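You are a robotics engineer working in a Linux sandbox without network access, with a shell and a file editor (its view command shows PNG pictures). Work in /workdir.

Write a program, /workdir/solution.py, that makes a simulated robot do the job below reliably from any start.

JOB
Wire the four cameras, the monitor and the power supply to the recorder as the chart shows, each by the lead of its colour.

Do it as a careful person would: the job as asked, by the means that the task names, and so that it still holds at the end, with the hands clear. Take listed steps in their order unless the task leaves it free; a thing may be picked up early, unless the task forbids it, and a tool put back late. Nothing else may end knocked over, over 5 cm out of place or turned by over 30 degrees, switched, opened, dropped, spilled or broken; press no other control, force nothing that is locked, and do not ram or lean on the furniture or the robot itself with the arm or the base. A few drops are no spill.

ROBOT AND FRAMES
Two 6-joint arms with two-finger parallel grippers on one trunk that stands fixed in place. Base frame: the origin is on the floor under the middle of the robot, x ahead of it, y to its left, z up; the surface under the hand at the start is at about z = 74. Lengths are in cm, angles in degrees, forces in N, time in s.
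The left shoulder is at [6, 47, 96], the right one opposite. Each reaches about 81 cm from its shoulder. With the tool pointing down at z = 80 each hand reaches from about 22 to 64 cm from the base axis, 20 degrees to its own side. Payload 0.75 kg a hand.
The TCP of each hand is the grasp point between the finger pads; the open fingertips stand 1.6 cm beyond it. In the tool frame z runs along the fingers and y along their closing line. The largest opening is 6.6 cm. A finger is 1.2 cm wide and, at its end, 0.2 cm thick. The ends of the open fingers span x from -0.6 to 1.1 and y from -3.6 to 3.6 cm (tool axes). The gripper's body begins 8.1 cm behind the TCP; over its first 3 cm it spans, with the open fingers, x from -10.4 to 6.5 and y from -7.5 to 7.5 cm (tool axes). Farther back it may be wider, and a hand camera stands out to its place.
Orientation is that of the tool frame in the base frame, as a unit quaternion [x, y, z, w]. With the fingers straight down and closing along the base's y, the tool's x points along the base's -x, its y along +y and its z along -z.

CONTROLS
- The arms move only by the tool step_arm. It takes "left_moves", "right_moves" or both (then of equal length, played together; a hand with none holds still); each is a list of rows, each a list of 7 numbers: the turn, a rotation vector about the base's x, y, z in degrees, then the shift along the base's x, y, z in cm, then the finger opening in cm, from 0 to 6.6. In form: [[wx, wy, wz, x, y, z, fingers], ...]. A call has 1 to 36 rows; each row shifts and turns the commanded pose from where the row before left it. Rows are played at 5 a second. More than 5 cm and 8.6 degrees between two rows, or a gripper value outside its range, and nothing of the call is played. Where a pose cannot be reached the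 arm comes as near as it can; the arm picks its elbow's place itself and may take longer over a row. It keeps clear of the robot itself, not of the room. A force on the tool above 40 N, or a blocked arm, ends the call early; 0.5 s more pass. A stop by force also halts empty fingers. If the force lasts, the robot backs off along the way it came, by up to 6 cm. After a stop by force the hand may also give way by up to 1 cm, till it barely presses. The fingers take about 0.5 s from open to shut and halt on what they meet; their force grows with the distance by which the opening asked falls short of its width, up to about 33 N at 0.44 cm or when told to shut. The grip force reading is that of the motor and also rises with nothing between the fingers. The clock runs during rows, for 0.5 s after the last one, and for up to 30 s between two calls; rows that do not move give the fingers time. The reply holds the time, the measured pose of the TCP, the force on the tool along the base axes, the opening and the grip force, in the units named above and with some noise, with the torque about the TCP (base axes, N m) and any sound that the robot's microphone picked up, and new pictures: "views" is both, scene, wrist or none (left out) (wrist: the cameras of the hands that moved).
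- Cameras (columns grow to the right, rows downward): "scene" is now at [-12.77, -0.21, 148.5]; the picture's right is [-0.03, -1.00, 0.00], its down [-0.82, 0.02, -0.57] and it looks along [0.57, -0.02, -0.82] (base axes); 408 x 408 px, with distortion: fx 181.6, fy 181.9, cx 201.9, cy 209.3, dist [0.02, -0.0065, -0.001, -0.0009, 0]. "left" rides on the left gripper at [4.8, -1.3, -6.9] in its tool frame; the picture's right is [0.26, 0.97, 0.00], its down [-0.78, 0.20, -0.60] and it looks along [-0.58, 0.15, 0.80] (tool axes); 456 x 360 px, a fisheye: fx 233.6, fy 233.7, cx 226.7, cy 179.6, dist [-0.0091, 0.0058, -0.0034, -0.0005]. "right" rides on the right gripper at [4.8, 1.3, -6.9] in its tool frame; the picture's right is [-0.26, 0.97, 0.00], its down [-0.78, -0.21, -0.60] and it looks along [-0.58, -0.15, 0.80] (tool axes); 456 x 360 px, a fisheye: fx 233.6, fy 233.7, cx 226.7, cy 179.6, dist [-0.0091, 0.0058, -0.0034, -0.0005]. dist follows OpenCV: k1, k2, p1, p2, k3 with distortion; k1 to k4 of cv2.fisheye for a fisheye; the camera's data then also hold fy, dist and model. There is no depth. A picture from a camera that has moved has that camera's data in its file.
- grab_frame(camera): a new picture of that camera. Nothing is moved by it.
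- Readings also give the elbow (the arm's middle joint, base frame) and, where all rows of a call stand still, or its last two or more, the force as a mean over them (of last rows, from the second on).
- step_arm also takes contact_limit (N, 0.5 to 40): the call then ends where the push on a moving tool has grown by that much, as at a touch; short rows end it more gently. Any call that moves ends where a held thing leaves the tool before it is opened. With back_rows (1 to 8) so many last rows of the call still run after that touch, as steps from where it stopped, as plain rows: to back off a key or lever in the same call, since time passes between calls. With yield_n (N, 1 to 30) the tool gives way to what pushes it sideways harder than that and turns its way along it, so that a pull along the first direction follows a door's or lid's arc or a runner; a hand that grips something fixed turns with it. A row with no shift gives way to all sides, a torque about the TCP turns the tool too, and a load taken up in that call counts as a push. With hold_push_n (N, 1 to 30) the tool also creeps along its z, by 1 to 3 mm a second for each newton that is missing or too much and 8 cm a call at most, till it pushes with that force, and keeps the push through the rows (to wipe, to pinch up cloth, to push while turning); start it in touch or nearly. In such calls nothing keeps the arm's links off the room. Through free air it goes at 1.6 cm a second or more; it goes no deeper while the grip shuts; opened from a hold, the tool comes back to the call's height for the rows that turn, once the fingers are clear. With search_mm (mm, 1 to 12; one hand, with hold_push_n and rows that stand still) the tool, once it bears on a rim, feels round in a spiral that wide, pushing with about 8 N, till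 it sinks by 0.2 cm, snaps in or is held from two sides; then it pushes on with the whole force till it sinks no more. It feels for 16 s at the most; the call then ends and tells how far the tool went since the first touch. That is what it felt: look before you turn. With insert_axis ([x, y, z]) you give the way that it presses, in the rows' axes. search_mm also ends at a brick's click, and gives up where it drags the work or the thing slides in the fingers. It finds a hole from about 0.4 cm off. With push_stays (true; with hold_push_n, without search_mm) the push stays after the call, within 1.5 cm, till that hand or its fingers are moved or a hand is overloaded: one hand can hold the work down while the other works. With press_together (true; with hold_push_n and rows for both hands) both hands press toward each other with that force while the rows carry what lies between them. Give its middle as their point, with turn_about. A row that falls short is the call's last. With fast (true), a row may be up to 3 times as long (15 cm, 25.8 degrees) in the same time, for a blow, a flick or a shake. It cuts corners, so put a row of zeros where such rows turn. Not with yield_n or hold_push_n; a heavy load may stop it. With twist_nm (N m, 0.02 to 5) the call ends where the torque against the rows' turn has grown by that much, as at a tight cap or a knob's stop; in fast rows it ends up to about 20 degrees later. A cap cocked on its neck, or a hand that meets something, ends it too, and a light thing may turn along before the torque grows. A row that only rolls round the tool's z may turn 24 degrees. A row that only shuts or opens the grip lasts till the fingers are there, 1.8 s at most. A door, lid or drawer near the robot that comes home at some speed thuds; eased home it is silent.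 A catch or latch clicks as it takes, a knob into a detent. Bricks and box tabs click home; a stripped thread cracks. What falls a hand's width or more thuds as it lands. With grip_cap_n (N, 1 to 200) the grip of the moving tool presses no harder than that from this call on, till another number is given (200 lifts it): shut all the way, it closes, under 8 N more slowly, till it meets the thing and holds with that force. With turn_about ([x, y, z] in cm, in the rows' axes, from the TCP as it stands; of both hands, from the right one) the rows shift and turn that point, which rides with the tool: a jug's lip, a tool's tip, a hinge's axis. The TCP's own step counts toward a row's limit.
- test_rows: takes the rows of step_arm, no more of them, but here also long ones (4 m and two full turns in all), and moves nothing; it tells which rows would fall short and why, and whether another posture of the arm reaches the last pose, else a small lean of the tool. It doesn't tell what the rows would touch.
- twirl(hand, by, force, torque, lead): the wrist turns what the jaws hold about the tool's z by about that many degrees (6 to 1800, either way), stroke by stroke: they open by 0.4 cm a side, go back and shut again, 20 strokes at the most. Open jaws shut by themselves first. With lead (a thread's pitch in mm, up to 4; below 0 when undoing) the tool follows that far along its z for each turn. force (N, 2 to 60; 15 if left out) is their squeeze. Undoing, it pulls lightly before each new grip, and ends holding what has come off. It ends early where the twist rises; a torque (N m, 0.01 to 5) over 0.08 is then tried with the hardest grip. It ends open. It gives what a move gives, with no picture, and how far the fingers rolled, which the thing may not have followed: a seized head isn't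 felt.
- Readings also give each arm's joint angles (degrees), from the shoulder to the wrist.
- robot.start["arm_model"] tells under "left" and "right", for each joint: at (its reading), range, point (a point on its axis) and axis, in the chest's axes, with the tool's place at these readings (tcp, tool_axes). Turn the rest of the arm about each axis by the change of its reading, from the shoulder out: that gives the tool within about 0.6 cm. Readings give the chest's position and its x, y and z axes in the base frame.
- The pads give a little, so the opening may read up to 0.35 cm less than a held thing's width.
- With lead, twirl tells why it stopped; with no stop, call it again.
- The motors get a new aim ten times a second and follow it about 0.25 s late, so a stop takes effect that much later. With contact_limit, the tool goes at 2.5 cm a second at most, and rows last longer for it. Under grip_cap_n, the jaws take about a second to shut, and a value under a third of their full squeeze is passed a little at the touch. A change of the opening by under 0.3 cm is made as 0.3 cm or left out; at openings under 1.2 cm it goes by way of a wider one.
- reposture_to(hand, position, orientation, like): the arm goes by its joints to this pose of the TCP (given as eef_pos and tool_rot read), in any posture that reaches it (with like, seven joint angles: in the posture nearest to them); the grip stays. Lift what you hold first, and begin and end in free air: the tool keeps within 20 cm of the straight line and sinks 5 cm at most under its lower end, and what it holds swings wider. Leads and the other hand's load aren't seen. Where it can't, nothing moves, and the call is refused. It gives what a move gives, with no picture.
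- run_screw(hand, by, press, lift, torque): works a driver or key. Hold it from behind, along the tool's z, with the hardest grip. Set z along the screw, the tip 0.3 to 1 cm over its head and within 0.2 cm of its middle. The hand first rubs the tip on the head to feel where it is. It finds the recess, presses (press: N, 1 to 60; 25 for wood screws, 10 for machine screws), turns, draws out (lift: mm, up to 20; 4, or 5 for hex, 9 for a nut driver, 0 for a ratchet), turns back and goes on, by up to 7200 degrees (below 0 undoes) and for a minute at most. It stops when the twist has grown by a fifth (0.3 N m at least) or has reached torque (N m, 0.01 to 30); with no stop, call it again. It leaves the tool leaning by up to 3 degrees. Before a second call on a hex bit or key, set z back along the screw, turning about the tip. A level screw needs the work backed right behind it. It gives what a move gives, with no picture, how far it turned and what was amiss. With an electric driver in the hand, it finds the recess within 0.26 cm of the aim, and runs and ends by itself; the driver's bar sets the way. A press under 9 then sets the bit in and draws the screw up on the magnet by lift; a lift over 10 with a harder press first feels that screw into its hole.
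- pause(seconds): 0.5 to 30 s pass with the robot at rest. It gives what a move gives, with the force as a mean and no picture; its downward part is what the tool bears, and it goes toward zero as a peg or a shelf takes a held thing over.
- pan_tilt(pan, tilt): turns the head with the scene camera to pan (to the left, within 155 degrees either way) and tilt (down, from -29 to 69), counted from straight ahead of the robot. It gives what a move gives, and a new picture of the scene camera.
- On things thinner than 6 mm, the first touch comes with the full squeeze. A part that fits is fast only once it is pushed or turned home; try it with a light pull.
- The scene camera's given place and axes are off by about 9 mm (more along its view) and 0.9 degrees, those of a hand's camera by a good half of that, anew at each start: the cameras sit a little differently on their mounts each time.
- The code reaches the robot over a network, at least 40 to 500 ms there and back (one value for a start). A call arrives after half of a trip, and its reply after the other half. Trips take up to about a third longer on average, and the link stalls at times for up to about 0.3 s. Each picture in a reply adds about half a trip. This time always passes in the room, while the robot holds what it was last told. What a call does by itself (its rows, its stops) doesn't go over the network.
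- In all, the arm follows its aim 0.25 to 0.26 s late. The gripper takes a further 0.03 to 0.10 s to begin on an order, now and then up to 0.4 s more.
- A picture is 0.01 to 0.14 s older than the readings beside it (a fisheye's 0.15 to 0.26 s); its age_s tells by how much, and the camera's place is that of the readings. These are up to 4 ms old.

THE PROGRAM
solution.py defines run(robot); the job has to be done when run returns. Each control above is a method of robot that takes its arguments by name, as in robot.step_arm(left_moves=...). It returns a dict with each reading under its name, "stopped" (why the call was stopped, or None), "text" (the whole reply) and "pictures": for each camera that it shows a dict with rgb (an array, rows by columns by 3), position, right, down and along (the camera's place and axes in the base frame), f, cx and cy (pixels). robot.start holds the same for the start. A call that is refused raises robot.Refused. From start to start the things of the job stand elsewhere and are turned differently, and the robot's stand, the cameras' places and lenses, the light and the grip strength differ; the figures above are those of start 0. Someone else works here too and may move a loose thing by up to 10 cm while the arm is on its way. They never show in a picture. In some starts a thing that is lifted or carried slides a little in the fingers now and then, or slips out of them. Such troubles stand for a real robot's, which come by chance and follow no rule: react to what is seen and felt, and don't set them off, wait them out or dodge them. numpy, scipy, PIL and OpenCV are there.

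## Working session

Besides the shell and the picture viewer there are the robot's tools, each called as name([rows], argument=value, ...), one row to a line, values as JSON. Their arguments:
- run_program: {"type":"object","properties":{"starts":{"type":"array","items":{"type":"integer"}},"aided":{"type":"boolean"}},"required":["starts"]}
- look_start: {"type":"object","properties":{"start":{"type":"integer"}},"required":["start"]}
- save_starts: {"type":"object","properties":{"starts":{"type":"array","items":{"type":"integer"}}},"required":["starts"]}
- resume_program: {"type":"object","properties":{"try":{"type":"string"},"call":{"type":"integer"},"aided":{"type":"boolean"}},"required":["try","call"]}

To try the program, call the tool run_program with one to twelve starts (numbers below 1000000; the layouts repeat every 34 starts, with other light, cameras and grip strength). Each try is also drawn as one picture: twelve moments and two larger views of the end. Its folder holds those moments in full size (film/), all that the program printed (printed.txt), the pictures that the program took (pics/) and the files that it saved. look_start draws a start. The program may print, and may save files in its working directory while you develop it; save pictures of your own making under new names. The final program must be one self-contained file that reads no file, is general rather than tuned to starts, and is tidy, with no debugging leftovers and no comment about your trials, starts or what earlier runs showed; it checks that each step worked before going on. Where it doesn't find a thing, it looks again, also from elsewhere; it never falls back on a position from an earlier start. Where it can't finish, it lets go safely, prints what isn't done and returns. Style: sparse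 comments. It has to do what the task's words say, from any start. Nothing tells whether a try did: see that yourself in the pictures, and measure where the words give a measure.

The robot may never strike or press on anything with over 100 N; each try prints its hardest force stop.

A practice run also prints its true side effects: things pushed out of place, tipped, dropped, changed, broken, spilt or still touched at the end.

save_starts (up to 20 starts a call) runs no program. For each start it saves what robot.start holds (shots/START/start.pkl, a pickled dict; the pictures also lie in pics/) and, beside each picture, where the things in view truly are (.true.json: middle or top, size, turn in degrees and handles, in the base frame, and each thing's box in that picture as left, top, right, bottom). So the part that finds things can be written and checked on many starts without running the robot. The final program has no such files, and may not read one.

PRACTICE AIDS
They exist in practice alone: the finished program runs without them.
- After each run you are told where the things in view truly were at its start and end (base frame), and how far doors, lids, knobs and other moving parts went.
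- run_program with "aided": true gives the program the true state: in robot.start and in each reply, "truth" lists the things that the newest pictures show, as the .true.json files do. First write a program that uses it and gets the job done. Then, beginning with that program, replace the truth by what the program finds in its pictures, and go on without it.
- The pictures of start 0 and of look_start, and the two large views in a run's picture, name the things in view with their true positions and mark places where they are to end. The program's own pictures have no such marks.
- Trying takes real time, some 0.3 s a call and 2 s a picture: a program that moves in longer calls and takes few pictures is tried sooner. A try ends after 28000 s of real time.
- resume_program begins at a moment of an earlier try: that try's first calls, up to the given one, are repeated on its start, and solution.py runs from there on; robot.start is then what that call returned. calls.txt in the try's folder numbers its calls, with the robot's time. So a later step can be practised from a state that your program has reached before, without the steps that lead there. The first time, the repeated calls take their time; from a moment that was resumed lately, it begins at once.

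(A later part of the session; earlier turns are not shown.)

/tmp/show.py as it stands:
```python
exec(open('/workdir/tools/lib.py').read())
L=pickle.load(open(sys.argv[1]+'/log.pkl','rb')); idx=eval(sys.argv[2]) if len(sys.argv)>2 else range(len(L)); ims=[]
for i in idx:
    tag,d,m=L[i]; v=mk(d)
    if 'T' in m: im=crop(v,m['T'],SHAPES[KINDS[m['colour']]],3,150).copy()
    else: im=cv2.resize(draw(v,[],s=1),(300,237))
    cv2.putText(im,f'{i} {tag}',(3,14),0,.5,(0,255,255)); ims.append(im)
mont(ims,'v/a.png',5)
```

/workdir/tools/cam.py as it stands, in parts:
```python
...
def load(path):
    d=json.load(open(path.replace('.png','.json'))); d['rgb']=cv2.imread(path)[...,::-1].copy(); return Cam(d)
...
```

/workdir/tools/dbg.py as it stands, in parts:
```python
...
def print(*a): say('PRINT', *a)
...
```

```bash
cd /workdir && cat tools/tr.sh && grep -n -E '!!|advance|shift \(|next_lead|cord_hold|direct|take' runs/037_start0/trace.txt | cut -c1-220 | sed -n 1,170p
```

```text
#!/bin/sh
# compact trace: tr.sh RUN [from call] [to call] [width]
awk -v a=${2:-0} -v b=${3:-9999} '$1+0>=a && $1+0<=b && $1+0>0' runs/$1/trace.txt | grep -v -E 'PRINT|  view |went since' | sed -E 's/ -?0 -?0\]/]/g; s/ 0\.57 \|/|/g; s/the commanded pose is now.*//; s/ q \[.*//; s/stopped in row//; s/the force on the tool/F/; s/ +/ /g; s/score //; s/ sh 1.00//; s/\(\w+ \[[^]]*\] ([^)]*)\) ->/(\1) ->/' | cut -c1-${4:-160}
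13: 20   36 next_lead ((blue black yellow red white green)) -> (blue (CAM D CH 3))
14: 20   36 == advance blue CAM D 0
20: 23   42 direct (blue [-1.79 -33.83 0.41 | -79 1 1] CAM D 9) -> None
21: 23   42 cord_hold (blue [-1.79 -33.83 0.41 | -79 1 1] 0 True) -> (<right p20 l12 f0 s-2.6 o1.5> [-1.79 -33.83 0.41 | -79 1 1])
27: 32   58 take (<right p20 l12 f0 s-2.6 o1.5> [-1.79 -33.83 0.41 | -79 1 1] ) -> [-1.74 -33.52 0.63 | -79 -0 -1] width 0.54 tool [-1.97 -33.57 0.80 | -79 1 -1]
28: 36   66 shift (blue [-1.79 -33.83 0.41 | -79 1 1] CAM D) -> None
29: 36   66 == advance blue CAM D 0
34: 38   71 direct (blue [-12.82 -26.57 0.66 | -91 -1 1] CAM D 9) -> <right p20 l0 f0 s0.0 o2.6>
39: 44   88 take (<right p20 l0 f0 s0.0 o2.6> [-12.82 -26.57 0.66 | -91 -1 1] ) -> [-12.78 -26.62 0.50 | -90 1 1] width 1.30 tool [-13.11 -26.52 0.69 | -90 0 -0]
50: 56  110 == advance blue CH 3 0
55: 59  116 direct (blue [-15.89 10.62 1.26 | 79 -3 -1] CH 3 9) -> <right p35 l0 f0 s0.0 o2.6>
61: 68  135 take (<right p35 l0 f0 s0.0 o2.6> [-15.89 10.62 1.26 | 79 -3 -1] ) -> [-15.79 10.47 0.60 | 80 -1 -0] width 1.30 tool [-15.85 10.48 0.78 | 80 -0 0]
76: 88  173 next_lead ((black yellow red white green)) -> (black (supply 48 V))
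77: 88  173 == advance black supply 0
82: 91  179 direct (black [-9.49 -26.76 0.51 | -87 -3 1] supply 9) -> <right p12 l0 f0 s-0.3 o2.4>
87: 98  190 take (<right p12 l0 f0 s-0.3 o2.4> [-9.49 -26.76 0.51 | -87 -3 1] ) -> [-9.43 -26.72 0.61 | -88 -1 -0] width 1.12 tool [-9.68 -26.61 0.74 | -87 0 -0]
102:117  222 == advance black 48 V 0
129:143  270 cord_hold (black [-5.30 -0.60 0.80 | 50 -0 0] 0 False) -> (<right p5 l0 f180 s0.0 o1.5> [-7.40 -4.05 0.30 | -120 -0 0])
132:151  281 take (<right p5 l0 f180 s0.0 o1.5> [-7.40 -4.05 0.30 | -120 -0 0] ) -> [-7.19 -3.81 0.30 | -120 -0 0] width 0.32 tool [-7.03 -4.00 0.37 | -120 0 -0]
133:155  288 shift (black None 48 V) -> None
134:155  288 == advance black 48 V 0
139:157  292 direct (black [-9.48 -7.14 0.52 | 47 -1 1] 48 V 9) -> <right p20 l0 f0 s0.0 o2.4>
144:164  302 take (<right p20 l0 f0 s0.0 o2.4> [-9.48 -7.14 0.52 | 47 -1 1] ) -> [-9.50 -7.14 0.57 | 47 -2 1] width 1.08 tool [-9.82 -6.68 0.71 | 48 0 -0]
159:183  335 next_lead ((yellow red white green)) -> (yellow (CAM C CH 4))
160:183  335 == advance yellow CAM C 0
165:186  342 direct (yellow [-3.43 -21.38 0.69 | -87 -1 3] CAM C 9) -> <right p20 l12 f0 s0.0 o2.6>
170:193  357 take (<right p20 l12 f0 s0.0 o2.6> [-3.43 -21.38 0.69 | -87 -1 3] ) -> [-3.19 -21.05 0.83 | -87 -5 -0] width 1.30 tool [-3.40 -21.01 0.66 | -86 0 -0]
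181:205  378 == advance yellow CH 4 0
188:208  384 direct (yellow [-2.32 20.77 0.60 | 80 -1 -1] CH 4 9) -> None
189:208  384 cord_hold (yellow [-2.32 20.77 0.60 | 80 -1 -1] 0 True) -> (<left p5 l-19 f0 s-2.6 o2.0> [-2.32 20.77 0.60 | 80 -1 -1])
194:215  405 take (<left p5 l-19 f0 s-2.6 o2.0> [-2.32 20.77 0.60 | 80 -1 -1] ) -> [-2.35 20.61 0.60 | 78 -2 0] width 0.50 tool [-2.38 20.50 0.63 | 78 0 0]
195:219  412 shift (yellow [-2.32 20.77 0.60 | 80 -1 -1] CH 4) -> None
196:219  412 == advance yellow CH 4 0
204:221  416 direct (yellow [-13.34 14.77 0.31 | 75 -5 -8] CH 4 9) -> <right p28 l0 f0 s0.0 o2.6>
209:228  437 take (<right p28 l0 f0 s0.0 o2.6> [-13.34 14.77 0.31 | 75 -5 -8] ) -> [-13.43 14.73 0.60 | 76 -1 -2] width 1.30 tool [-13.24 14.89 0.76 | 75 1 -0]
224:246  470 next_lead ((red white green)) -> (red (CAM A CH 2))
225:246  470 == advance red CAM A 0
231:248  472 direct (red [-18.29 19.33 0.41 | 68 -3 -7] CAM A 9) -> <left p20 l0 f0 s0.0 o2.6>
236:256  492 take (<left p20 l0 f0 s0.0 o2.6> [-18.29 19.33 0.41 | 68 -3 -7] ) -> [-18.37 19.36 0.71 | 69 -1 87] width 1.08 tool [-18.49 19.41 0.72 | 69 0 0]
237:256  492 !! pick (red [-18.29 19.33 0.41 | 68 -3 -7] <left p20 l0 f0 s0.0 o2.6>) the grip on the red plug is 1.08 cm wide
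239:258  496 == advance red CAM A 1
245:260  500 cord_hold (red [-18.56 19.34 0.45 | 69 -7 -86] -85.71 True) -> (<left p5 l-12 f0 s-2.6 o1.5> [-18.56 19.34 0.45 | 69 -7 -86])
250:268  517 take (<left p5 l-12 f0 s-2.6 o1.5> [-18.56 19.34 0.45 | 69 -7 -86] ) -> [-18.66 19.45 0.73 | 71 -1 -90] width 0.58 tool [-18.57 19.53 0.70 | 71 -0 -0]
251:272  524 shift (red [-18.56 19.34 0.45 | 69 -7 -86] CAM A) -> None
252:272  524 == advance red CAM A 0
258:274  528 direct (red [-13.26 21.94 0.43 | 67 -4 -7] CAM A 9) -> <left p28 l0 f0 s0.0 o2.6>
263:281  545 take (<left p28 l0 f0 s0.0 o2.6> [-13.26 21.94 0.43 | 67 -4 -7] ) -> [-13.35 21.75 0.90 | 69 -2 89] width 1.08 tool [-13.64 21.86 0.91 | 69 -2 0]
264:281  545 !! pick (red [-13.26 21.94 0.43 | 67 -4 -7] <left p28 l0 f0 s0.0 o2.6>) the grip on the red plug is 1.08 cm wide
266:283  548 == advance red CAM A 1
272:285  552 cord_hold (red [-13.64 22.04 0.46 | 68 -2 -6] 90.00 True) -> (<left p5 l26 f0 s-2.6 o2.0> [-13.64 22.04 0.46 | 68 -2 -6])
277:291  570 take (<left p5 l26 f0 s-2.6 o2.0> [-13.64 22.04 0.46 | 68 -2 -6] ) -> [-13.61 21.81 0.92 | 72 -2 -89] width 0.50 tool [-13.56 21.73 0.96 | 73 -2 -0]
278:295  578 shift (red [-13.64 22.04 0.46 | 68 -2 -6] CAM A) -> None
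279:295  578 == advance red CAM A 0
285:297  582 direct (red [-10.32 23.91 0.48 | 65 2 -8] CAM A 9) -> <left p35 l0 f0 s0.0 o2.6>
290:303  597 take (<left p35 l0 f0 s0.0 o2.6> [-10.32 23.91 0.48 | 65 2 -8] ) -> [-10.48 23.55 0.90 | 66 -2 90] width 1.08 tool [-10.61 23.67 0.90 | 66 -1 0]
291:303  597 !! pick (red [-10.32 23.91 0.48 | 65 2 -8] <left p35 l0 f0 s0.0 o2.6>) the grip on the red plug is 1.08 cm wide
293:305  600 == advance red CAM A 1
298:307  604 cord_hold (red [-10.54 23.96 0.48 | 64 1 -8] 90.00 True) -> (<left p5 l19 f0 s-2.6 o2.0> [-10.54 23.96 0.48 | 64 1 -8])
303:314  618 take (<left p5 l19 f0 s-2.6 o2.0> [-10.54 23.96 0.48 | 64 1 -8] ) -> [-10.59 23.52 1.09 | 67 -5 88] width 0.36 tool [-10.62 23.43 0.91 | 67 -5 0]
304:318  626 shift (red [-10.54 23.96 0.48 | 64 1 -8] CAM A) -> None
305:318  626 == advance red CAM A 0
310:320  630 direct (red [-8.90 26.10 0.44 | 66 -1 -9] CAM A 9) -> <left p12 l0 f0 s-0.3 o2.6>
315:327  644 take (<left p12 l0 f0 s-0.3 o2.6> [-8.90 26.10 0.44 | 66 -1 -9] ) -> [-9.00 25.97 0.86 | 67 -2 88] width 1.08 tool [-9.21 26.07 0.88 | 67 -2 0]
316:327  644 !! pick (red [-8.90 26.10 0.44 | 66 -1 -9] <left p12 l0 f0 s-0.3 o2.6>) the grip on the red plug is 1.08 cm wide
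318:329  647 == advance red CAM A 1
323:331  651 cord_hold (red [-9.42 26.06 1.51 | 68 1 71] 70.87 True) -> (<left p5 l26 f0 s-2.6 o2.0> [-9.42 26.06 1.51 | 68 1 71])
328:338  668 take (<left p5 l26 f0 s-2.6 o2.0> [-9.42 26.06 1.51 | 68 1 71] ) -> [-9.07 24.78 1.81 | 73 -7 -81] width 0.00 tool [-9.21 24.47 1.64 | 72 -7 -0]
329:338  668 !! shift (red [-9.42 26.06 1.51 | 68 1 71] CAM A) the grip on the red lead is 0.00 cm wide
331:340  671 == advance red CH 2 0
339:345  680 direct (red [-8.68 -15.53 0.58 | -56 6 -67] CH 2 9) -> None
340:345  680 cord_hold (red [-8.68 -15.53 0.58 | -56 6 -67] -66.82 True) -> (<right p5 l0 f0 s0.0 o2.0> [-12.05 -10.05 0.30 | -60 -0 0])
343:352  693 take (<right p5 l0 f0 s0.0 o2.0> [-12.05 -10.05 0.30 | -60 -0 0] ) -> [-11.79 -10.52 0.30 | -60 -0 0] width 0.32 tool [-12.19 -10.59 0.44 | -60 0 -1]
344:356  699 shift (red [-8.68 -15.53 0.58 | -56 6 -67] CH 2) -> None
345:356  699 == advance red CH 2 0
350:358  702 direct (red [-11.84 -17.65 0.55 | -60 2 10] CH 2 9) -> <right p35 l12 f0 s0.0 o2.6>
355:366  718 take (<right p35 l12 f0 s0.0 o2.6> [-11.84 -17.65 0.55 | -60 2 10] ) -> [-11.89 -17.38 0.76 | -61 -1 84] width 1.08 tool [-11.86 -17.43 0.71 | -61 0 -0]
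356:366  718 !! pick (red [-11.84 -17.65 0.55 | -60 2 10] <right p35 l12 f0 s0.0 o2.6>) the grip on the red plug is 1.08 cm wide
358:368  722 == advance red CH 2 1
363:370  726 cord_hold (red [-11.82 -17.51 0.47 | -62 -3 87] 86.88 True) -> (<right p5 l19 f0 s-2.6 o1.5> [-11.82 -17.51 0.47 | -62 -3 87])
369:378  742 take (<right p5 l19 f0 s-2.6 o1.5> [-11.82 -17.51 0.47 | -62 -3 87] ) -> [-11.63 -17.56 0.48 | -62 2 93] width 0.58 tool [-11.81 -17.55 0.89 | -62 -0 0]
370:382  749 shift (red [-11.82 -17.51 0.47 | -62 -3 87] CH 2) -> None
371:382  749 == advance red CH 2 0
376:384  753 direct (red [-10.43 -20.22 0.50 | -63 1 10] CH 2 9) -> <right p28 l12 f0 s0.0 o2.6>
381:392  769 take (<right p28 l12 f0 s0.0 o2.6> [-10.43 -20.22 0.50 | -63 1 10] ) -> [-10.55 -19.78 0.86 | -64 -1 88] width 1.08 tool [-10.60 -19.75 1.01 | -64 -1 0]
382:392  769 !! pick (red [-10.43 -20.22 0.50 | -63 1 10] <right p28 l12 f0 s0.0 o2.6>) the grip on the red plug is 1.08 cm wide
384:394  772 == advance red CH 2 1
389:396  776 cord_hold (red [-10.45 -20.26 0.48 | -64 1 10] 90.00 True) -> (<right p5 l12 f0 s-2.6 o2.0> [-10.45 -20.26 0.48 | -64 1 10])
395:404  792 take (<right p5 l12 f0 s-2.6 o2.0> [-10.45 -20.26 0.48 | -64 1 10] ) -> [-10.51 -19.99 0.77 | -66 -0 86] width 0.58 tool [-10.88 -20.20 0.79 | -65 0 -1]
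397:408  800 shift (red [-10.45 -20.26 0.48 | -64 1 10] CH 2) -> None
398:408  800 == advance red CH 2 0
403:410  804 direct (red [-18.03 -26.27 0.57 | -97 -0 3] CH 2 9) -> <right p20 l0 f0 s0.2 o2.1>
408:419  824 take (<right p20 l0 f0 s0.2 o2.1> [-18.03 -26.27 0.57 | -97 -0 3] ) -> [-18.15 -26.52 0.76 | -99 2 -56] width 1.12 tool [-18.37 -26.65 0.72 | -99 1 -0]
409:419  824 !! pick (red [-18.03 -26.27 0.57 | -97 -0 3] <right p20 l0 f0 s0.2 o2.1>) the grip on the red plug is 1.12 cm wide
411:421  828 == advance red CH 2 1
416:423  832 cord_hold (red [-17.99 -26.25 0.64 | -95 -2 9] 90.00 True) -> (<right p5 l0 f0 s0.0 o2.0> [-16.25 -12.75 0.30 | -90 -0 0])
419:430  846 take (<right p5 l0 f0 s0.0 o2.0> [-16.25 -12.75 0.30 | -90 -0 0] ) -> [-16.17 -12.59 0.30 | -90 -0 0] width 0.32 tool [-16.61 -12.40 0.43 | -89 0 -0]
420:434  854 shift (red [-17.99 -26.25 0.64 | -95 -2 9] CH 2) -> None
421:434  854 == advance red CH 2 0
429:438  861 direct (red [-17.59 -22.74 1.18 | -116 1 90] CH 2 9) -> None
430:438  861 cord_hold (red [-17.59 -22.74 1.18 | -116 1 90] 89.95 True) -> (<right p5 l0 f0 s0.0 o2.0> [-13.10 -6.60 0.30 | -80 -0 0])
433:445  874 take (<right p5 l0 f0 s0.0 o2.0> [-13.10 -6.60 0.30 | -80 -0 0] ) -> [-13.26 -6.76 0.30 | -80 -0 0] width 0.29 tool [-13.49 -6.64 0.42 | -80 -0 -0]
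434:449  881 shift (red [-17.59 -22.74 1.18 | -116 1 90] CH 2) -> None
439:454  891 next_lead ((white green)) -> (white (monitor VIDEO))
440:454  891 == advance white monitor 0
445:456  893 direct (white [-19.86 27.82 0.41 | 88 -8 -0] monitor 9) -> <left p20 l0 f0 s0.0 o3.2>
450:464  914 take (<left p20 l0 f0 s0.0 o3.2> [-19.86 27.82 0.41 | 88 -8 -0] ) -> [-19.91 27.53 0.73 | 88 0 -0] width 1.87 tool [-19.95 27.69 0.74 | 88 0 0]
461:476  936 == advance white VIDEO 0
466:479  943 direct (white [-19.53 -3.91 0.69 | -95 3 9] VIDEO 9) -> <left p35 l6 f0 s0.0 o2.7>
471:490  965 take (<left p35 l6 f0 s0.0 o2.7> [-19.53 -3.91 0.69 | -95 3 9] ) -> [-19.23 -3.73 0.66 | -99 2 -1] width 1.08 tool [-18.93 -4.02 0.87 | -98 1 0]
472:490  965 !! pick (white [-19.53 -3.91 0.69 | -95 3 9] <left p35 l6 f0 s0.0 o2.7>) the grip on the white plug is 1.08 cm wide
474:493  970 == advance white VIDEO 1
479:496  978 cord_hold (white [-19.29 -3.35 0.69 | -101 3 8] 90.00 True) -> (<right p5 l0 f180 s0.0 o2.0> [-18.50 1.50 0.30 | -100 -0 0])
483:504  991 take (<right p5 l0 f180 s0.0 o2.0> [-18.50 1.50 0.30 | -100 -0 0] ) -> [-18.38 1.64 0.30 | -100 -0 0] width 0.36 tool [-18.84 1.34 0.50 | -100 1 -0]
484:509  999 shift (white [-19.29 -3.35 0.69 | -101 3 8] VIDEO) -> None
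485:509  999 == advance white VIDEO 0
490:511 1003 direct (white [-13.18 4.65 0.37 | -54 2 13] VIDEO 9) -> <left p28 l12 f0 s-0.3 o2.7>
495:520 1020 take (<left p28 l12 f0 s-0.3 o2.7> [-13.18 4.65 0.37 | -54 2 13] ) -> [-13.45 4.65 0.59 | -53 -2 -2] width 1.98 tool [-13.37 4.58 0.87 | -53 0 0]
510:536 1048 next_lead ((green)) -> (green (CAM B CH 1))
511:536 1048 == advance green CAM B 0
516:539 1054 direct (green [-24.15 27.39 0.46 | 92 -4 -10] CAM B 9) -> <left p20 l0 f0 s0.0 o2.6>
521:547 1067 take (<left p20 l0 f0 s0.0 o2.6> [-24.15 27.39 0.46 | 92 -4 -10] ) -> [-24.19 27.35 0.78 | 91 -2 -2] width 1.30 tool [-24.44 27.47 0.75 | 91 0 1]
532:559 1088 == advance green CH 1 0
537:562 1094 direct (green [-23.70 -16.21 0.68 | -96 0 -9] CH 1 9) -> <right p35 l0 f0 s0.0 o2.6>
540:564 1100 !! take (<right p35 l0 f0 s0.0 o2.6> [-23.70 -16.21 0.68 | -96 0 -9] ) the green plug is not where it seemed to be
542:566 1106 == advance green CH 1 1
547:568 1112 direct (green [-23.67 -16.21 1.23 | -96 5 -72] CH 1 9) -> None
548:568 1112 cord_hold (green [-23.67 -16.21 1.23 | -96 5 -72] -71.92 True) -> (<right p5 l0 f180 s0.0 o2.0> [-23.15 -11.25 0.30 | -100 -0 0])
552:575 1126 take (<right p5 l0 f180 s0.0 o2.0> [-23.15 -11.25 0.30 | -100 -0 0] ) -> [-23.03 -10.51 0.30 | -100 -0 0] width 0.36 tool [-23.21 -10.97 0.54 | -101 1 -1]
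553:579 1134 shift (green [-23.67 -16.21 1.23 | -96 5 -72] CH 1) -> None
554:579 1134 == advance green CH 1 0
559:581 1138 direct (green [-11.80 -21.83 0.63 | -92 -7 -0] CH 1 9) -> <right p28 l0 f0 s0.0 o2.6>
564:589 1154 take (<right p28 l0 f0 s0.0 o2.6> [-11.80 -21.83 0.63 | -92 -7 -0] ) -> [-11.76 -21.87 0.72 | -93 -12 -5] width 1.30 tool [-11.75 -21.70 0.88 | -93 -12 -0]
618:629 1224 next_lead ((blue red)) -> (blue (CAM D CH 3))
619:629 1224 == advance blue CAM D 0
637:639 1244 direct (blue [-9.73 -1.76 0.97 | -76 3 2] CAM D 9) -> <right p20 l0 f0 s0.2 o2.1>
642:643 1255 !! take (<right p20 l0 f0 s0.2 o2.1> [-9.73 -1.76 0.97 | -76 3 2] ) there is no room for the hand
644:645 1261 == advance blue CAM D 1
650:647 1266 direct (blue [-9.69 -1.60 0.84 | -78 2 9] CAM D 9) -> <right p20 l12 f0 s0.2 o2.1>
655:655 1284 take (<right p20 l12 f0 s0.2 o2.1> [-9.69 -1.60 0.84 | -78 2 9] ) -> [-10.20 -1.21 2.63 | -78 5 11] width 1.30 tool [-10.09 -1.03 2.60 | -78 5 0]
670:673 1316 next_lead ((red)) -> (red (CAM A CH 2))
671:673 1316 == advance red CAM A 0
703:690 1356 direct (red [-13.88 23.55 0.36 | 92 0 3] CAM A 9) -> <left p20 l0 f0 s0.0 o2.6>
708:698 1378 take (<left p20 l0 f0 s0.0 o2.6> [-13.88 23.55 0.36 | 92 0 3] ) -> [-14.06 23.07 0.96 | 95 -3 88] width 1.08 tool [-14.43 22.91 0.90 | 94 -3 0]
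709:698 1378 !! pick (red [-13.88 23.55 0.36 | 92 0 3] <left p20 l0 f0 s0.0 o2.6>) the grip on the red plug is 1.08 cm wide
711:700 1381 == advance red CAM A 1
716:702 1386 cord_hold (red [-14.49 23.24 0.38 | 96 -0 -8] 90.00 True) -> (<left p5 l33 f0 s-2.6 o2.0> [-14.49 23.24 0.38 | 96 -0 -8])
721:709 1401 take (<left p5 l33 f0 s-2.6 o2.0> [-14.49 23.24 0.38 | 96 -0 -8] ) -> [-14.62 23.25 0.65 | 95 -0 -87] width 0.65 tool [-14.61 23.27 0.71 | 96 0 0]
722:713 1408 shift (red [-14.49 23.24 0.38 | 96 -0 -8] CAM A) -> None
723:713 1408 == advance red CAM A 0
728:715 1413 direct (red [-11.58 25.05 0.47 | 82 -4 -8] CAM A 9) -> <left p28 l0 f0 s0.0 o2.6>
733:721 1426 take (<left p28 l0 f0 s0.0 o2.6> [-11.58 25.05 0.47 | 82 -4 -8] ) -> [-11.66 24.65 1.05 | 84 -4 89] width 1.08 tool [-11.57 24.71 0.90 | 84 -4 0]
734:721 1426 !! pick (red [-11.58 25.05 0.47 | 82 -4 -8] <left p28 l0 f0 s0.0 o2.6>) the grip on the red plug is 1.08 cm wide
736:723 1429 == advance red CAM A 1
741:725 1434 cord_hold (red [-11.55 25.11 0.40 | 82 -4 -8] 90.00 True) -> (<left p5 l19 f0 s-2.6 o2.0> [-11.55 25.11 0.40 | 82 -4 -8])
746:732 1448 take (<left p5 l19 f0 s-2.6 o2.0> [-11.55 25.11 0.40 | 82 -4 -8] ) -> [-11.60 25.03 0.75 | 84 -1 -91] width 0.65 tool [-11.42 25.12 0.66 | 85 -0 0]
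747:736 1455 shift (red [-11.55 25.11 0.40 | 82 -4 -8] CAM A) -> None
748:736 1455 == advance red CAM A 0
753:738 1459 direct (red [-8.67 25.11 0.41 | 73 -5 -8] CAM A 9) -> <left p12 l0 f0 s-0.3 o2.6>
758:744 1471 take (<left p12 l0 f0 s-0.3 o2.6> [-8.67 25.11 0.41 | 73 -5 -8] ) -> [-8.85 24.86 1.04 | 76 -5 -80] width 1.08 tool [-8.76 24.86 0.96 | 77 -5 -0]
759:744 1471 !! pick (red [-8.67 25.11 0.41 | 73 -5 -8] <left p12 l0 f0 s-0.3 o2.6>) the grip on the red plug is 1.08 cm wide
761:746 1474 == advance red CAM A 1
766:748 1478 cord_hold (red [-8.72 25.19 0.47 | 75 -1 -9] 90.00 True) -> (<left p5 l19 f0 s-2.6 o2.0> [-8.72 25.19 0.47 | 75 -1 -9])
771:755 1492 take (<left p5 l19 f0 s-2.6 o2.0> [-8.72 25.19 0.47 | 75 -1 -9] ) -> [-8.80 25.72 0.17 | 74 4 3] width 1.01 tool [-8.69 25.59 0.37 | 74 -0 -1]
772:755 1492 !! shift (red [-8.72 25.19 0.47 | 75 -1 -9] CAM A) the grip on the red lead is 1.01 cm wide
774:758 1497 == advance red CAM A 2
779:760 1501 cord_hold (red [-11.13 25.24 0.69 | 84 -5 74] 74.16 True) -> (<left p5 l19 f180 s-2.6 o2.0> [-11.13 25.24 0.69 | 84 -5 74])
784:768 1516 take (<left p5 l19 f180 s-2.6 o2.0> [-11.13 25.24 0.69 | 84 -5 74] ) -> [-11.24 25.21 0.56 | 86 -5 96] width 0.58 tool [-11.12 25.33 0.64 | 87 -0 -0]
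785:772 1525 shift (red [-11.13 25.24 0.69 | 84 -5 74] CAM A) -> None
```

View /workdir/runs/037_start0/film.png

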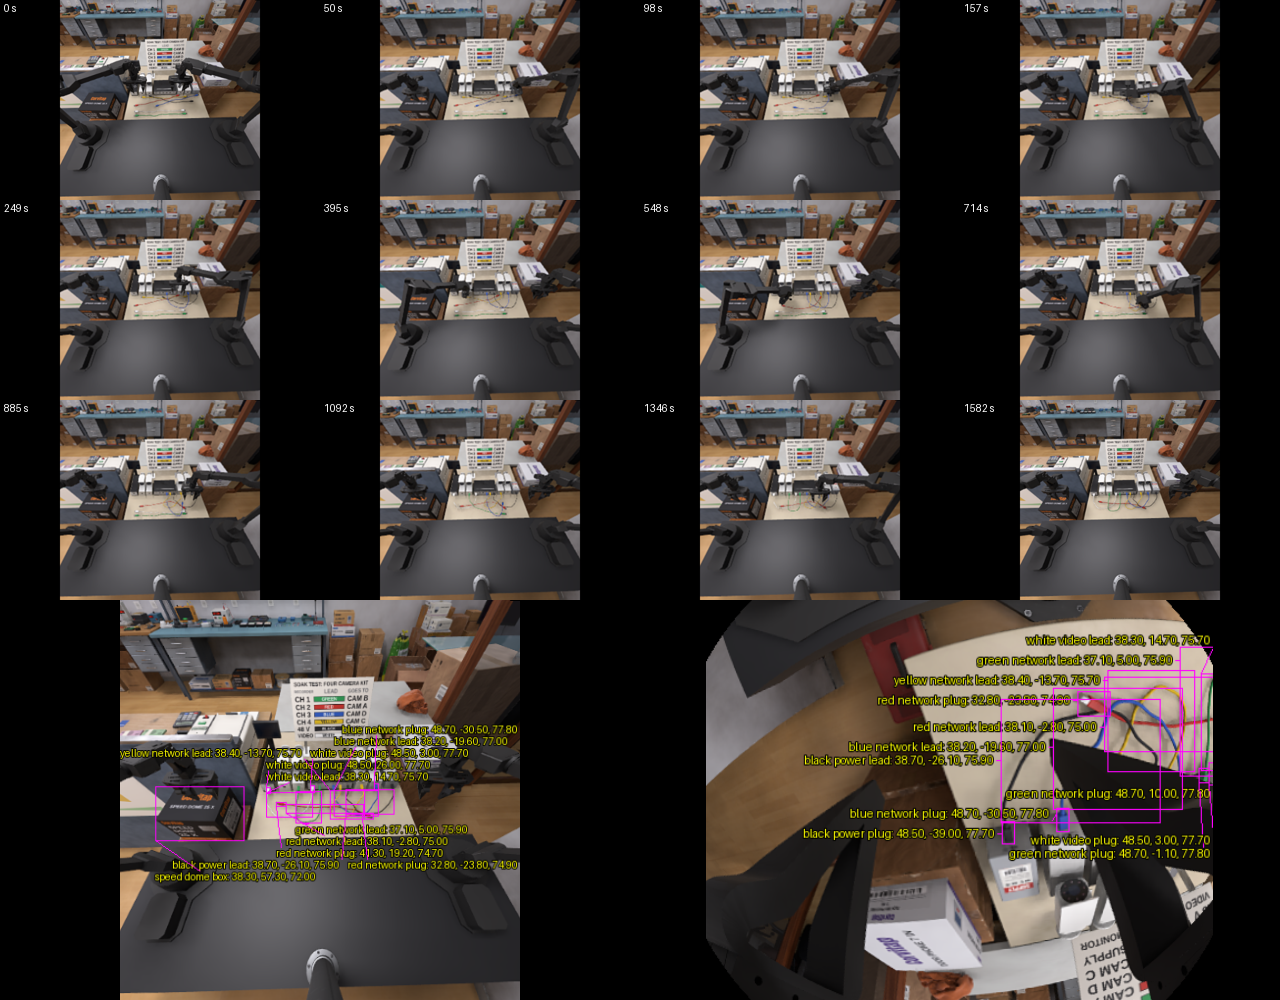

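```bash
cd /workdir && cat tools/lib.py tools/track.py tools/show.py; cat src/3_kin.py | head -135
```

```text
import glob, pickle, sys, time
sys.path.insert(0,'/workdir/tools')
for _f in sorted(glob.glob('/workdir/src/[1-8]_*.py')): exec(compile(open(_f).read(),_f,'exec'))
from mont import mont
np.set_printoptions(precision=2,suppress=True,linewidth=190)
def rd(r,h):
    return np.delete(np.array(r[h+'_joint angles'],float),2), pose(r[h+'_eef_pos'],Rotation.from_quat(r[h+'_tool_rot']).as_matrix())
def draw(v,P,ok=None,s=2,im=None,col=(0,255,0),gamma=1,mask=False):
    if im is None:
        a=255*(v.rgb/255)**gamma
        if mask: a=a+(1-v.clear[...,None])*np.array([0,0,60])
        im=cv2.resize(np.clip(a,0,255).astype(np.uint8)[...,::-1],None,fx=s,fy=s,interpolation=cv2.INTER_CUBIC)
    for i,u in enumerate((v.project(P)+.5)*s-.5 if len(P) else []):
        if abs(u).max()<5000: cv2.circle(im,(int(round(u[0])),int(round(u[1]))),1 if s>1.5 else 0,col if ok is None or ok[i] else (0,0,255),-1)
    return im
def replay(path,calib=None):
    """calibrated views of a log: list of (k,hand,view,toolpose,width,n)"""
    L=pickle.load(open(path,'rb')); s=L[0][1]
    if 'arm_model' not in s: s=calib; L=[('',s)]+L
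    C=Calibration(s,find_bench(View(s['pictures']['scene']))); last=dict(s); raw=[]
    for k,(tag,r) in enumerate(L):
        last.update({a:b for a,b in r.items() if a!='pictures'})
        for h in HANDS:
            if h in r.get('pictures',{}): raw.append((k,h,r['pictures'][h],*rd(last,h),last[h+'_grip_width']))
    mounts={}
    for h in HANDS:
        R=[x for x in raw if x[1]==h]; mounts[h]=find_mount([(View(x[2]),x[5]) for x in R if x[5]>3][:5],inv(R[0][4])@View(R[0][2]).stated)
    out=[]
    for rep in (0,1):
        out=[]
        for k,h,pic,q,T,w in raw:
            v=View(pic); mask_fingers(v,mounts[h],w); P,n=C.fit(v,h,q,T,mounts[h]); v.T=P@mounts[h]; out.append((k,h,v,P,w,n))
    return C,mounts,out
def mk(d): v=View.__new__(View); v.__dict__.update(d); v.rgb=v.rgb.astype(np.float32); v.clear=v.clear.astype(np.float32); return v
def truth(st):
    import json
    return {(t['name'],tuple(t['centre'])):t for c in ('scene','left','right') for t in json.load(open(f'/workdir/shots/{st}/pics/000_{c}.true.json'))['things'] if 'plug' in t['name']}.values()
def crop(v,T,sh,s=4,half=170,ok=None,E=None,gamma=.7):
    if E is None: E=sh.edges(mapped(inv(T),v.T[:3,3]))
    im=np.pad(draw(v,mapped(T,E[:,:3]),ok,s=s,gamma=gamma),((half,half),(half,half),(0,0)))
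    x,y=np.clip(v.project(T[:3,3]),0,(455,359))*s; x,y=int(x),int(y); return im[y:y+2*half,x:x+2*half]
# track.py RUN colour : true places of a lead's plugs over time (bench frame)
exec(open('/workdir/tools/lib.py').read())
L=pickle.load(open('runs/%s/log.pkl'%sys.argv[1],'rb')); B=inv(L[-1]['bench']); last=None
for i,l in enumerate(L):
    c=[mapped(B,t['centre']).round(1) for t in (l['truth'] or []) if sys.argv[2] in t['name'] and 'plug' in t['name']]
    new=[p for p in c if last is None or min([norm(p-q) for q in last]+[9])>1]
    if new: print('v%d call %d'%(i,l['n']),*new); last=(last or [])+new
# show.py RUN "view numbers" [scale: whole pictures]
exec(open('/workdir/tools/lib.py').read())
ims=[]; full=len(sys.argv)>3
for run,idx in zip(sys.argv[1].split(','),sys.argv[2].split(';')):
  L=pickle.load(open('runs/'+run+'/log.pkl','rb'))
  for i in eval(idx):
    e=L[i]; v=mk(e['view'])
    if e['fits'] and not full:
        c,g,sd,T,sc=max(e['fits'],key=lambda f:f[4]); im=crop(v,T,SHAPES[KINDS[c]],3,150,gamma=.55)[::-1,::-1].copy()
    else: im=draw(v,[],s=float(sys.argv[3]) if full else .66,gamma=.8)[::-1,::-1].copy()
    cv2.putText(im,f'{run[9:]} v{i} n{e["n"]}',(3,14),0,.5,(0,255,255)); ims.append(im)
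mont(ims,'v/a.png',max(1,int(1500//ims[0].shape[1])))


# ---------------------------------------------------------------- kinematics and calibration

HANDS = ('left', 'right')
DOWN = pose(R=np.diag([-1., 1, -1]))


class Chain:
    """An arm's six joints, in the base frame."""

    def __init__(self, start, hand):
        model = start['arm_model'][hand]
        chest = pose(start['chest position'], np.array(start['chest axes'], float).T)
        self.used = [i for i, axis in enumerate(model['axis']) if any(axis)]
        self.at, self.range, axes, points = (np.array(model[k], float)[self.used] for k in ('at', 'range', 'axis', 'point'))
        self.axes = axes / norm(axes, axis=1, keepdims=True) @ chest[:3, :3].T
        self.points = mapped(chest, points)
        u, _, vt = np.linalg.svd(np.array(model['tool_axes'], float).T)
        self.tool = chest @ pose(model['tcp'], u @ vt)

    def forward(self, q, jacobian=False):
        R, p, axes, points = np.eye(3), np.zeros(3), [], []
        for angle, axis, point in zip(q - self.at, self.axes, self.points):
            axes.append(R @ axis)
            points.append(R @ point + p)
            step = turn(axis * angle)
            R, p = R @ step, p + R @ (point - step @ point)
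        T = pose(p, R) @ self.tool
        if not jacobian:
            return T
        return T, np.c_[np.cross(axes, T[:3, 3] - np.array(points)) * np.pi / 180, axes].T

    def solve(self, target, q):
        """Joint angles near q for the target, or None."""
        scale = np.array([1, 1, 1, .3, .3, .3])
        for _ in range(40):
            T, J = self.forward(q, True)
            e, J = gap(T, target) * scale, J * scale[:, None]
            if norm(e) < .004:
                return q
            step = J.T @ np.linalg.solve(J @ J.T + 2e-5 * np.eye(6), e)
            q = q + step * min(1, 25 / abs(step).max())
        return None


class Calibration:
    """Kalman filter for the bench's pose in the base frame and for the offsets of both arms' joints."""

    JOINT_SD = (2, 1.5, 1.5, 3.5, 3, 3.5)
    LOOSE = np.diag(np.array([.12, .12, .12, .35, .35, .35]) ** 2)

    def __init__(self, start, bench):
        self.chains = {hand: Chain(start, hand) for hand in HANDS}
        self.first_guess = bench
        self.state = np.zeros(18)
        self.cov = np.diag(np.r_[1.5, 1.5, .4, .2, .2, 1, self.JOINT_SD, self.JOINT_SD] ** 2)

    def parts(self, hand, state=None):
        state = self.state if state is None else state
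        return nudged(self.first_guess, state[:6]), state[6:].reshape(2, 6)[HANDS.index(hand)]

    def tool(self, hand, q, read, state=None):
        """True pose of the tool on the bench, from the joint and pose readings."""
        bench, offsets = self.parts(hand, state)
        chain = self.chains[hand]
        return inv(bench) @ chain.forward(q + offsets) @ inv(chain.forward(q)) @ read

    def joints(self, hand, T, q):
        """Joint readings near q that bring the tool to T on the bench, or None."""
        bench, offsets = self.parts(hand)
        q = self.chains[hand].solve(bench @ T, q + offsets)
        return None if q is None else q - offsets

    def fit(self, view, hand, q, read, mount):
        """Places a hand's view by the bench's edges and learns from it. Gives the tool's pose and the edges found."""
        guess = self.tool(hand, q, read)
        J = slopes(lambda s: gap(guess, self.tool(hand, q, read, s)), self.state)
        prior = J @ self.cov @ J.T + self.LOOSE
        to_camera = lambda x: inv(nudged(guess, x) @ mount)
        sight = (guess @ mount)[:3, 3] - BENCH[:, :3]
        edges = BENCH[(BENCH[:, 0] < 0) | (-sight[:, 0] > .25 * norm(sight, axis=1))]
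        x, cov, agree, shown = align(view, edges, to_camera, prior)
        info, unsure = inv(prior), np.trace(prior[3:, 3:]) > 4
        needed = max(70, .65 * shown.sum(), min(120, .82 * shown.sum())) if unsure else max(25, .45 * shown.sum())
        if agree.sum() < needed or x @ info @ x > 30:
            return guess, 0
        gain = self.cov @ J.T @ info
        self.state = self.state + gain @ x
        self.cov = self.cov - gain @ (prior - cov) @ gain.T
        return nudged(guess, x), int(agree.sum())


def find_mount(views, stated):
    """The camera's true pose on the tool, from the fingers' edges in (view, opening) pairs; None if they don't fit."""
    prior = np.diag(np.array([.45, .35, .45, .35, .35, .35]) ** 2)
    to_camera = lambda x: inv(nudged(stated, x))
    fits = []
    for view, width in views:
        E = finger_edges(width)
        x, cov, agree, _ = align(view, E, to_camera, prior, 4000)
        fits.append((agree.sum(), x, inv(cov)))
    most, best, _ = max(fits, key=lambda f: f[0])
    fits = [f for f in fits if norm(f[1][:3] - best[:3]) < .3]
    H = sum(f[2] for f in fits) - (len(fits) - 1) * inv(prior)
    return nudged(stated, np.linalg.solve(H, sum(f[2] @ f[1] for f in fits))) if most >= 45 else None


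def mask_fingers(view, mount, width):
    for piece, side in itertools.product(FINGER, (1, -1)):
        view.blank(mapped(inv(mount), (piece + (0, width / 2, 0)) * (1, side, 1)))


def find_bench(view):
    """Rough pose of the bench from the head's picture, by the coloured bars of the chart; None if it isn't there."""
    tint = view.rgb / (view.rgb.sum(2, keepdims=True) + 30)
    tint = tint - tint.mean(2, keepdims=True)
    x, y = np.meshgrid(np.arange(30, 70, .5), np.arange(-30, 30, .5))
    origins = np.stack([x, y, np.full_like(x, 74)], -1).reshape(-1, 1, 3)
    bars = np.array([[(0, s, 3.6 * i) for s in (-7.4, -6.5, -5.6, 5.6, 6.5, 7.4)] for i in range(1, 5)])
    beyond = bars[:, [0, -1]] * (1, 9.1 / 7.4, 1)
    colour = lambda P: norm(sample(tint, view.project(origins + mapped(CHART, P.reshape(-1, 3)))), axis=2)
    score = np.minimum(colour(bars), .15).reshape(len(origins), 4, -1).mean(2).min(1) - colour(beyond).mean(1)
    if score.max() < .02:
        return None
    guess = pose(origins[score.argmax(), 0])
    prior = np.diag(np.array([2, 1, 1, .7, .7, 1]) ** 2)
    to_camera = lambda z: inv(view.T) @ nudged(guess, z)
    z, _, agree, _ = align(view, BENCH, to_camera, prior)
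    return facing(guess[:3, 3] + (z[0], z[1], 0), z[5] / 2) if agree.sum() > 100 else None
```

```bash
cd /workdir && python3 - <<'E'
import pickle, numpy as np
from scipy.spatial.transform import Rotation as R
C=pickle.load(open('runs/037_start0/calls.pkl','rb'))
for n in list(range(266,274))+list(range(289,297))+list(range(312,320))+list(range(707,715)):
    name,kw,rep=C[n]
    M=R.from_quat(rep['left_tool_rot']).as_matrix()
    lean=np.degrees(np.arcsin(M[2,1]))
    tr=[t for t in rep.get('truth',[]) if 'red' in t['name'] and 'plug' in t['name']]
    print(n,name,np.round(rep['left_eef_pos'],1),'lean %.0f'%lean,'w %.2f'%rep['left_grip_width'],rep['left_grip_force'], [(t['centre'],t['yaw'],t['tilt']) for t in tr])
print(tr[0] if tr else C[267][2]['truth'][0])
E
```

```text
266 step_arm [30.4 10.4 76. ] lean -15 w 1.48 0.0 [([31.4, 13.0, 74.7], 134.0, 90), ([47.1, -22.1, 74.7], 157.0, 89)]
267 step_arm [30.5 10.4 75.9] lean -15 w 1.44 0.1 [([31.4, 13.0, 74.7], 132.0, 90), ([47.1, -22.1, 74.7], 157.0, 89)]
268 step_arm [30.4 10.4 75.8] lean -15 w 0.58 33.5 [([31.4, 13.1, 74.8], -111.0, 94), ([47.1, -22.1, 74.7], 157.0, 89)]
269 step_arm [36.5 13.4 77.6] lean 20 w 0.58 33.5 [([36.8, 15.6, 76.9], -28.0, 93), ([45.9, -22.4, 74.8], -121.0, 90)]
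270 step_arm [36.7 13.4 75.9] lean 20 w 0.58 33.5 [([37.0, 15.5, 75.1], -28.0, 92), ([45.9, -22.4, 74.8], -121.0, 90)]
271 step_arm [36.7 13.4 75.9] lean 20 w 2.16 0.0 [([36.8, 15.6, 74.7], -111.0, 90), ([45.7, -22.7, 74.7], 150.0, 89)]
272 step_arm [36.7 13.6 82.6] lean 20 w 2.20 0.0 [([36.8, 15.6, 74.7], -111.0, 90), ([45.7, -22.7, 74.7], 150.0, 89)]
273 step_arm [34.7 15.2 91.4] lean 3 w 6.59 0.1 [([36.8, 15.6, 74.7], -111.0, 90), ([45.7, -22.7, 74.7], 150.0, 89)]Traceback (most recent call last):
  File "<stdin>", line 6, in <module>
KeyError: 'left_tool_rot'
```

```bash
cd /workdir && cat /tmp/t2.py | head -40; sed -n 1,75p src/1_geo.py
```

```text
exec(open('/workdir/tools/lib.py').read())
LAY=pickle.load(open('tools/layouts.pkl','rb')); SV={s[0]:s for s in pickle.load(open('tools/startviews.pkl','rb'))}
class R: pass
def mkjob(st):
    r=R(); r.start=pickle.load(open(f'shots/{st}/start.pkl','rb')); Rig.locate_bench=lambda s: pose(LAY[st][0]); job=Job(Rig(r),WIRING)
    if st not in (18,19,30,33):
        for t in SV[st][1]:
            v=[a for a in t if isinstance(a,(dict,View))][0]; v=mk(v) if isinstance(v,dict) else v
            v.tints=tints(v,table_colour(v)); plans,seen=plan_view(v)
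            for c in plans: job.plans[c][:]=np.maximum(job.plans[c],plans[c])
    return job
if __name__=='__main__':
  for st in eval(sys.argv[1]):
    job=mkjob(st); pl=job.planner; out=[]; t0=time.time()
    for c,P in LAY[st][1].items():
        P=sorted(P,key=lambda p:-p[1]*np.sign(PORTS[WIRING[c][0]][1]))
        for k,(p,port) in enumerate(zip(P,WIRING[c])):
            xy=np.array(p[:2])
            if k:
                way=xy-port_pose(WIRING[c][0],4)[:2,3]; xy=xy-way*max(0,1-38/norm(way))
            G=facing((*xy,.57),p[3]); g=pl.direct(c,G,port)
            if g is None:
                h=pl.cord_hold(c,G,0,True)
                if h is None: out.append('%s NONE %s'%(port,xy)); continue
                g,C=h; S=next(pl.free_spots(c,G,port,4),None)
                out.append('%s (%.1f,%.0f) by (%.1f,%.0f) %s%d/%d/%d o%.1f >%s'%(port,*xy,*C[:2,3],g.arm.name[0],g.pitch,g.lean,g.flip,g.opening,None if S is None else S[:2,3]))
    print(st,LAY[st][0][:2].round(),'%.0fs'%(time.time()-t0),' | '.join(out))
"""Wires the cameras, the monitor and the supply to the recorder.

Lengths are in cm and angles in degrees. Poses are 4x4 matrices in the bench frame: its origin lies on
the table under the middle of the recorder's face, x points into the devices, y to the left, z up.
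"""
import itertools

import cv2
import numpy as np
from numpy.linalg import inv, norm
from scipy.spatial.transform import Rotation

RNG = np.random.default_rng(0)
GREY = (1 / 3, 1 / 3, 1 / 3)


# ---------------------------------------------------------------- geometry

def turn(w):
    return cv2.Rodrigues(np.radians(np.array(w, float)))[0]


def pose(p=(0, 0, 0), R=np.eye(3)):
    T = np.eye(4)
    T[:3, :3], T[:3, 3] = R, p
    return T


def facing(p=(0, 0, 0), yaw=0., rise=0., roll=0.):
    """Pose whose x axis points along yaw and rises by rise."""
    return pose(p, turn((0, 0, yaw)) @ turn((0, -rise, 0)) @ turn((roll, 0, 0)))


def angles(T):
    yaw, dip, roll = Rotation.from_matrix(T[:3, :3]).as_euler('ZYX', degrees=True)
    return np.array([yaw, -dip, roll])


def nudged(T, x):
    return pose(T[:3, 3] + x[:3], turn(x[3:]) @ T[:3, :3])


def shifted(T, d):
    return pose(T[:3, 3] + d, T[:3, :3])


def gap(A, B):
    """The nudge that takes A to B."""
    w = Rotation.from_matrix(B[:3, :3] @ A[:3, :3].T).as_rotvec(degrees=True)
    return np.r_[B[:3, 3] - A[:3, 3], w]


def mapped(T, P):
    return np.asarray(P, float) @ T[:3, :3].T + T[:3, 3]


def ramp(v, low, high):
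    return np.clip((v - low) / (high - low), 0, 1)


def wrap(a, period=360):
    return (a + period / 2) % period - period / 2


def slopes(f, x, h=1e-3):
    f0 = f(x)
    return np.stack([(f(x + d) - f0) / h for d in np.eye(len(x)) * h], -1)


def sample(img, uv):
    flat = uv.reshape(-1, 2).astype(np.float32)
    grid = np.r_[flat, np.zeros((1024 - len(flat) % 1024, 2), np.float32)].reshape(-1, 1024, 2)
    out = cv2.remap(img, grid, None, cv2.INTER_LINEAR, borderMode=cv2.BORDER_CONSTANT)
    return out.reshape((-1,) + img.shape[2:])[:len(flat)].reshape(uv.shape[:-1] + img.shape[2:])
```

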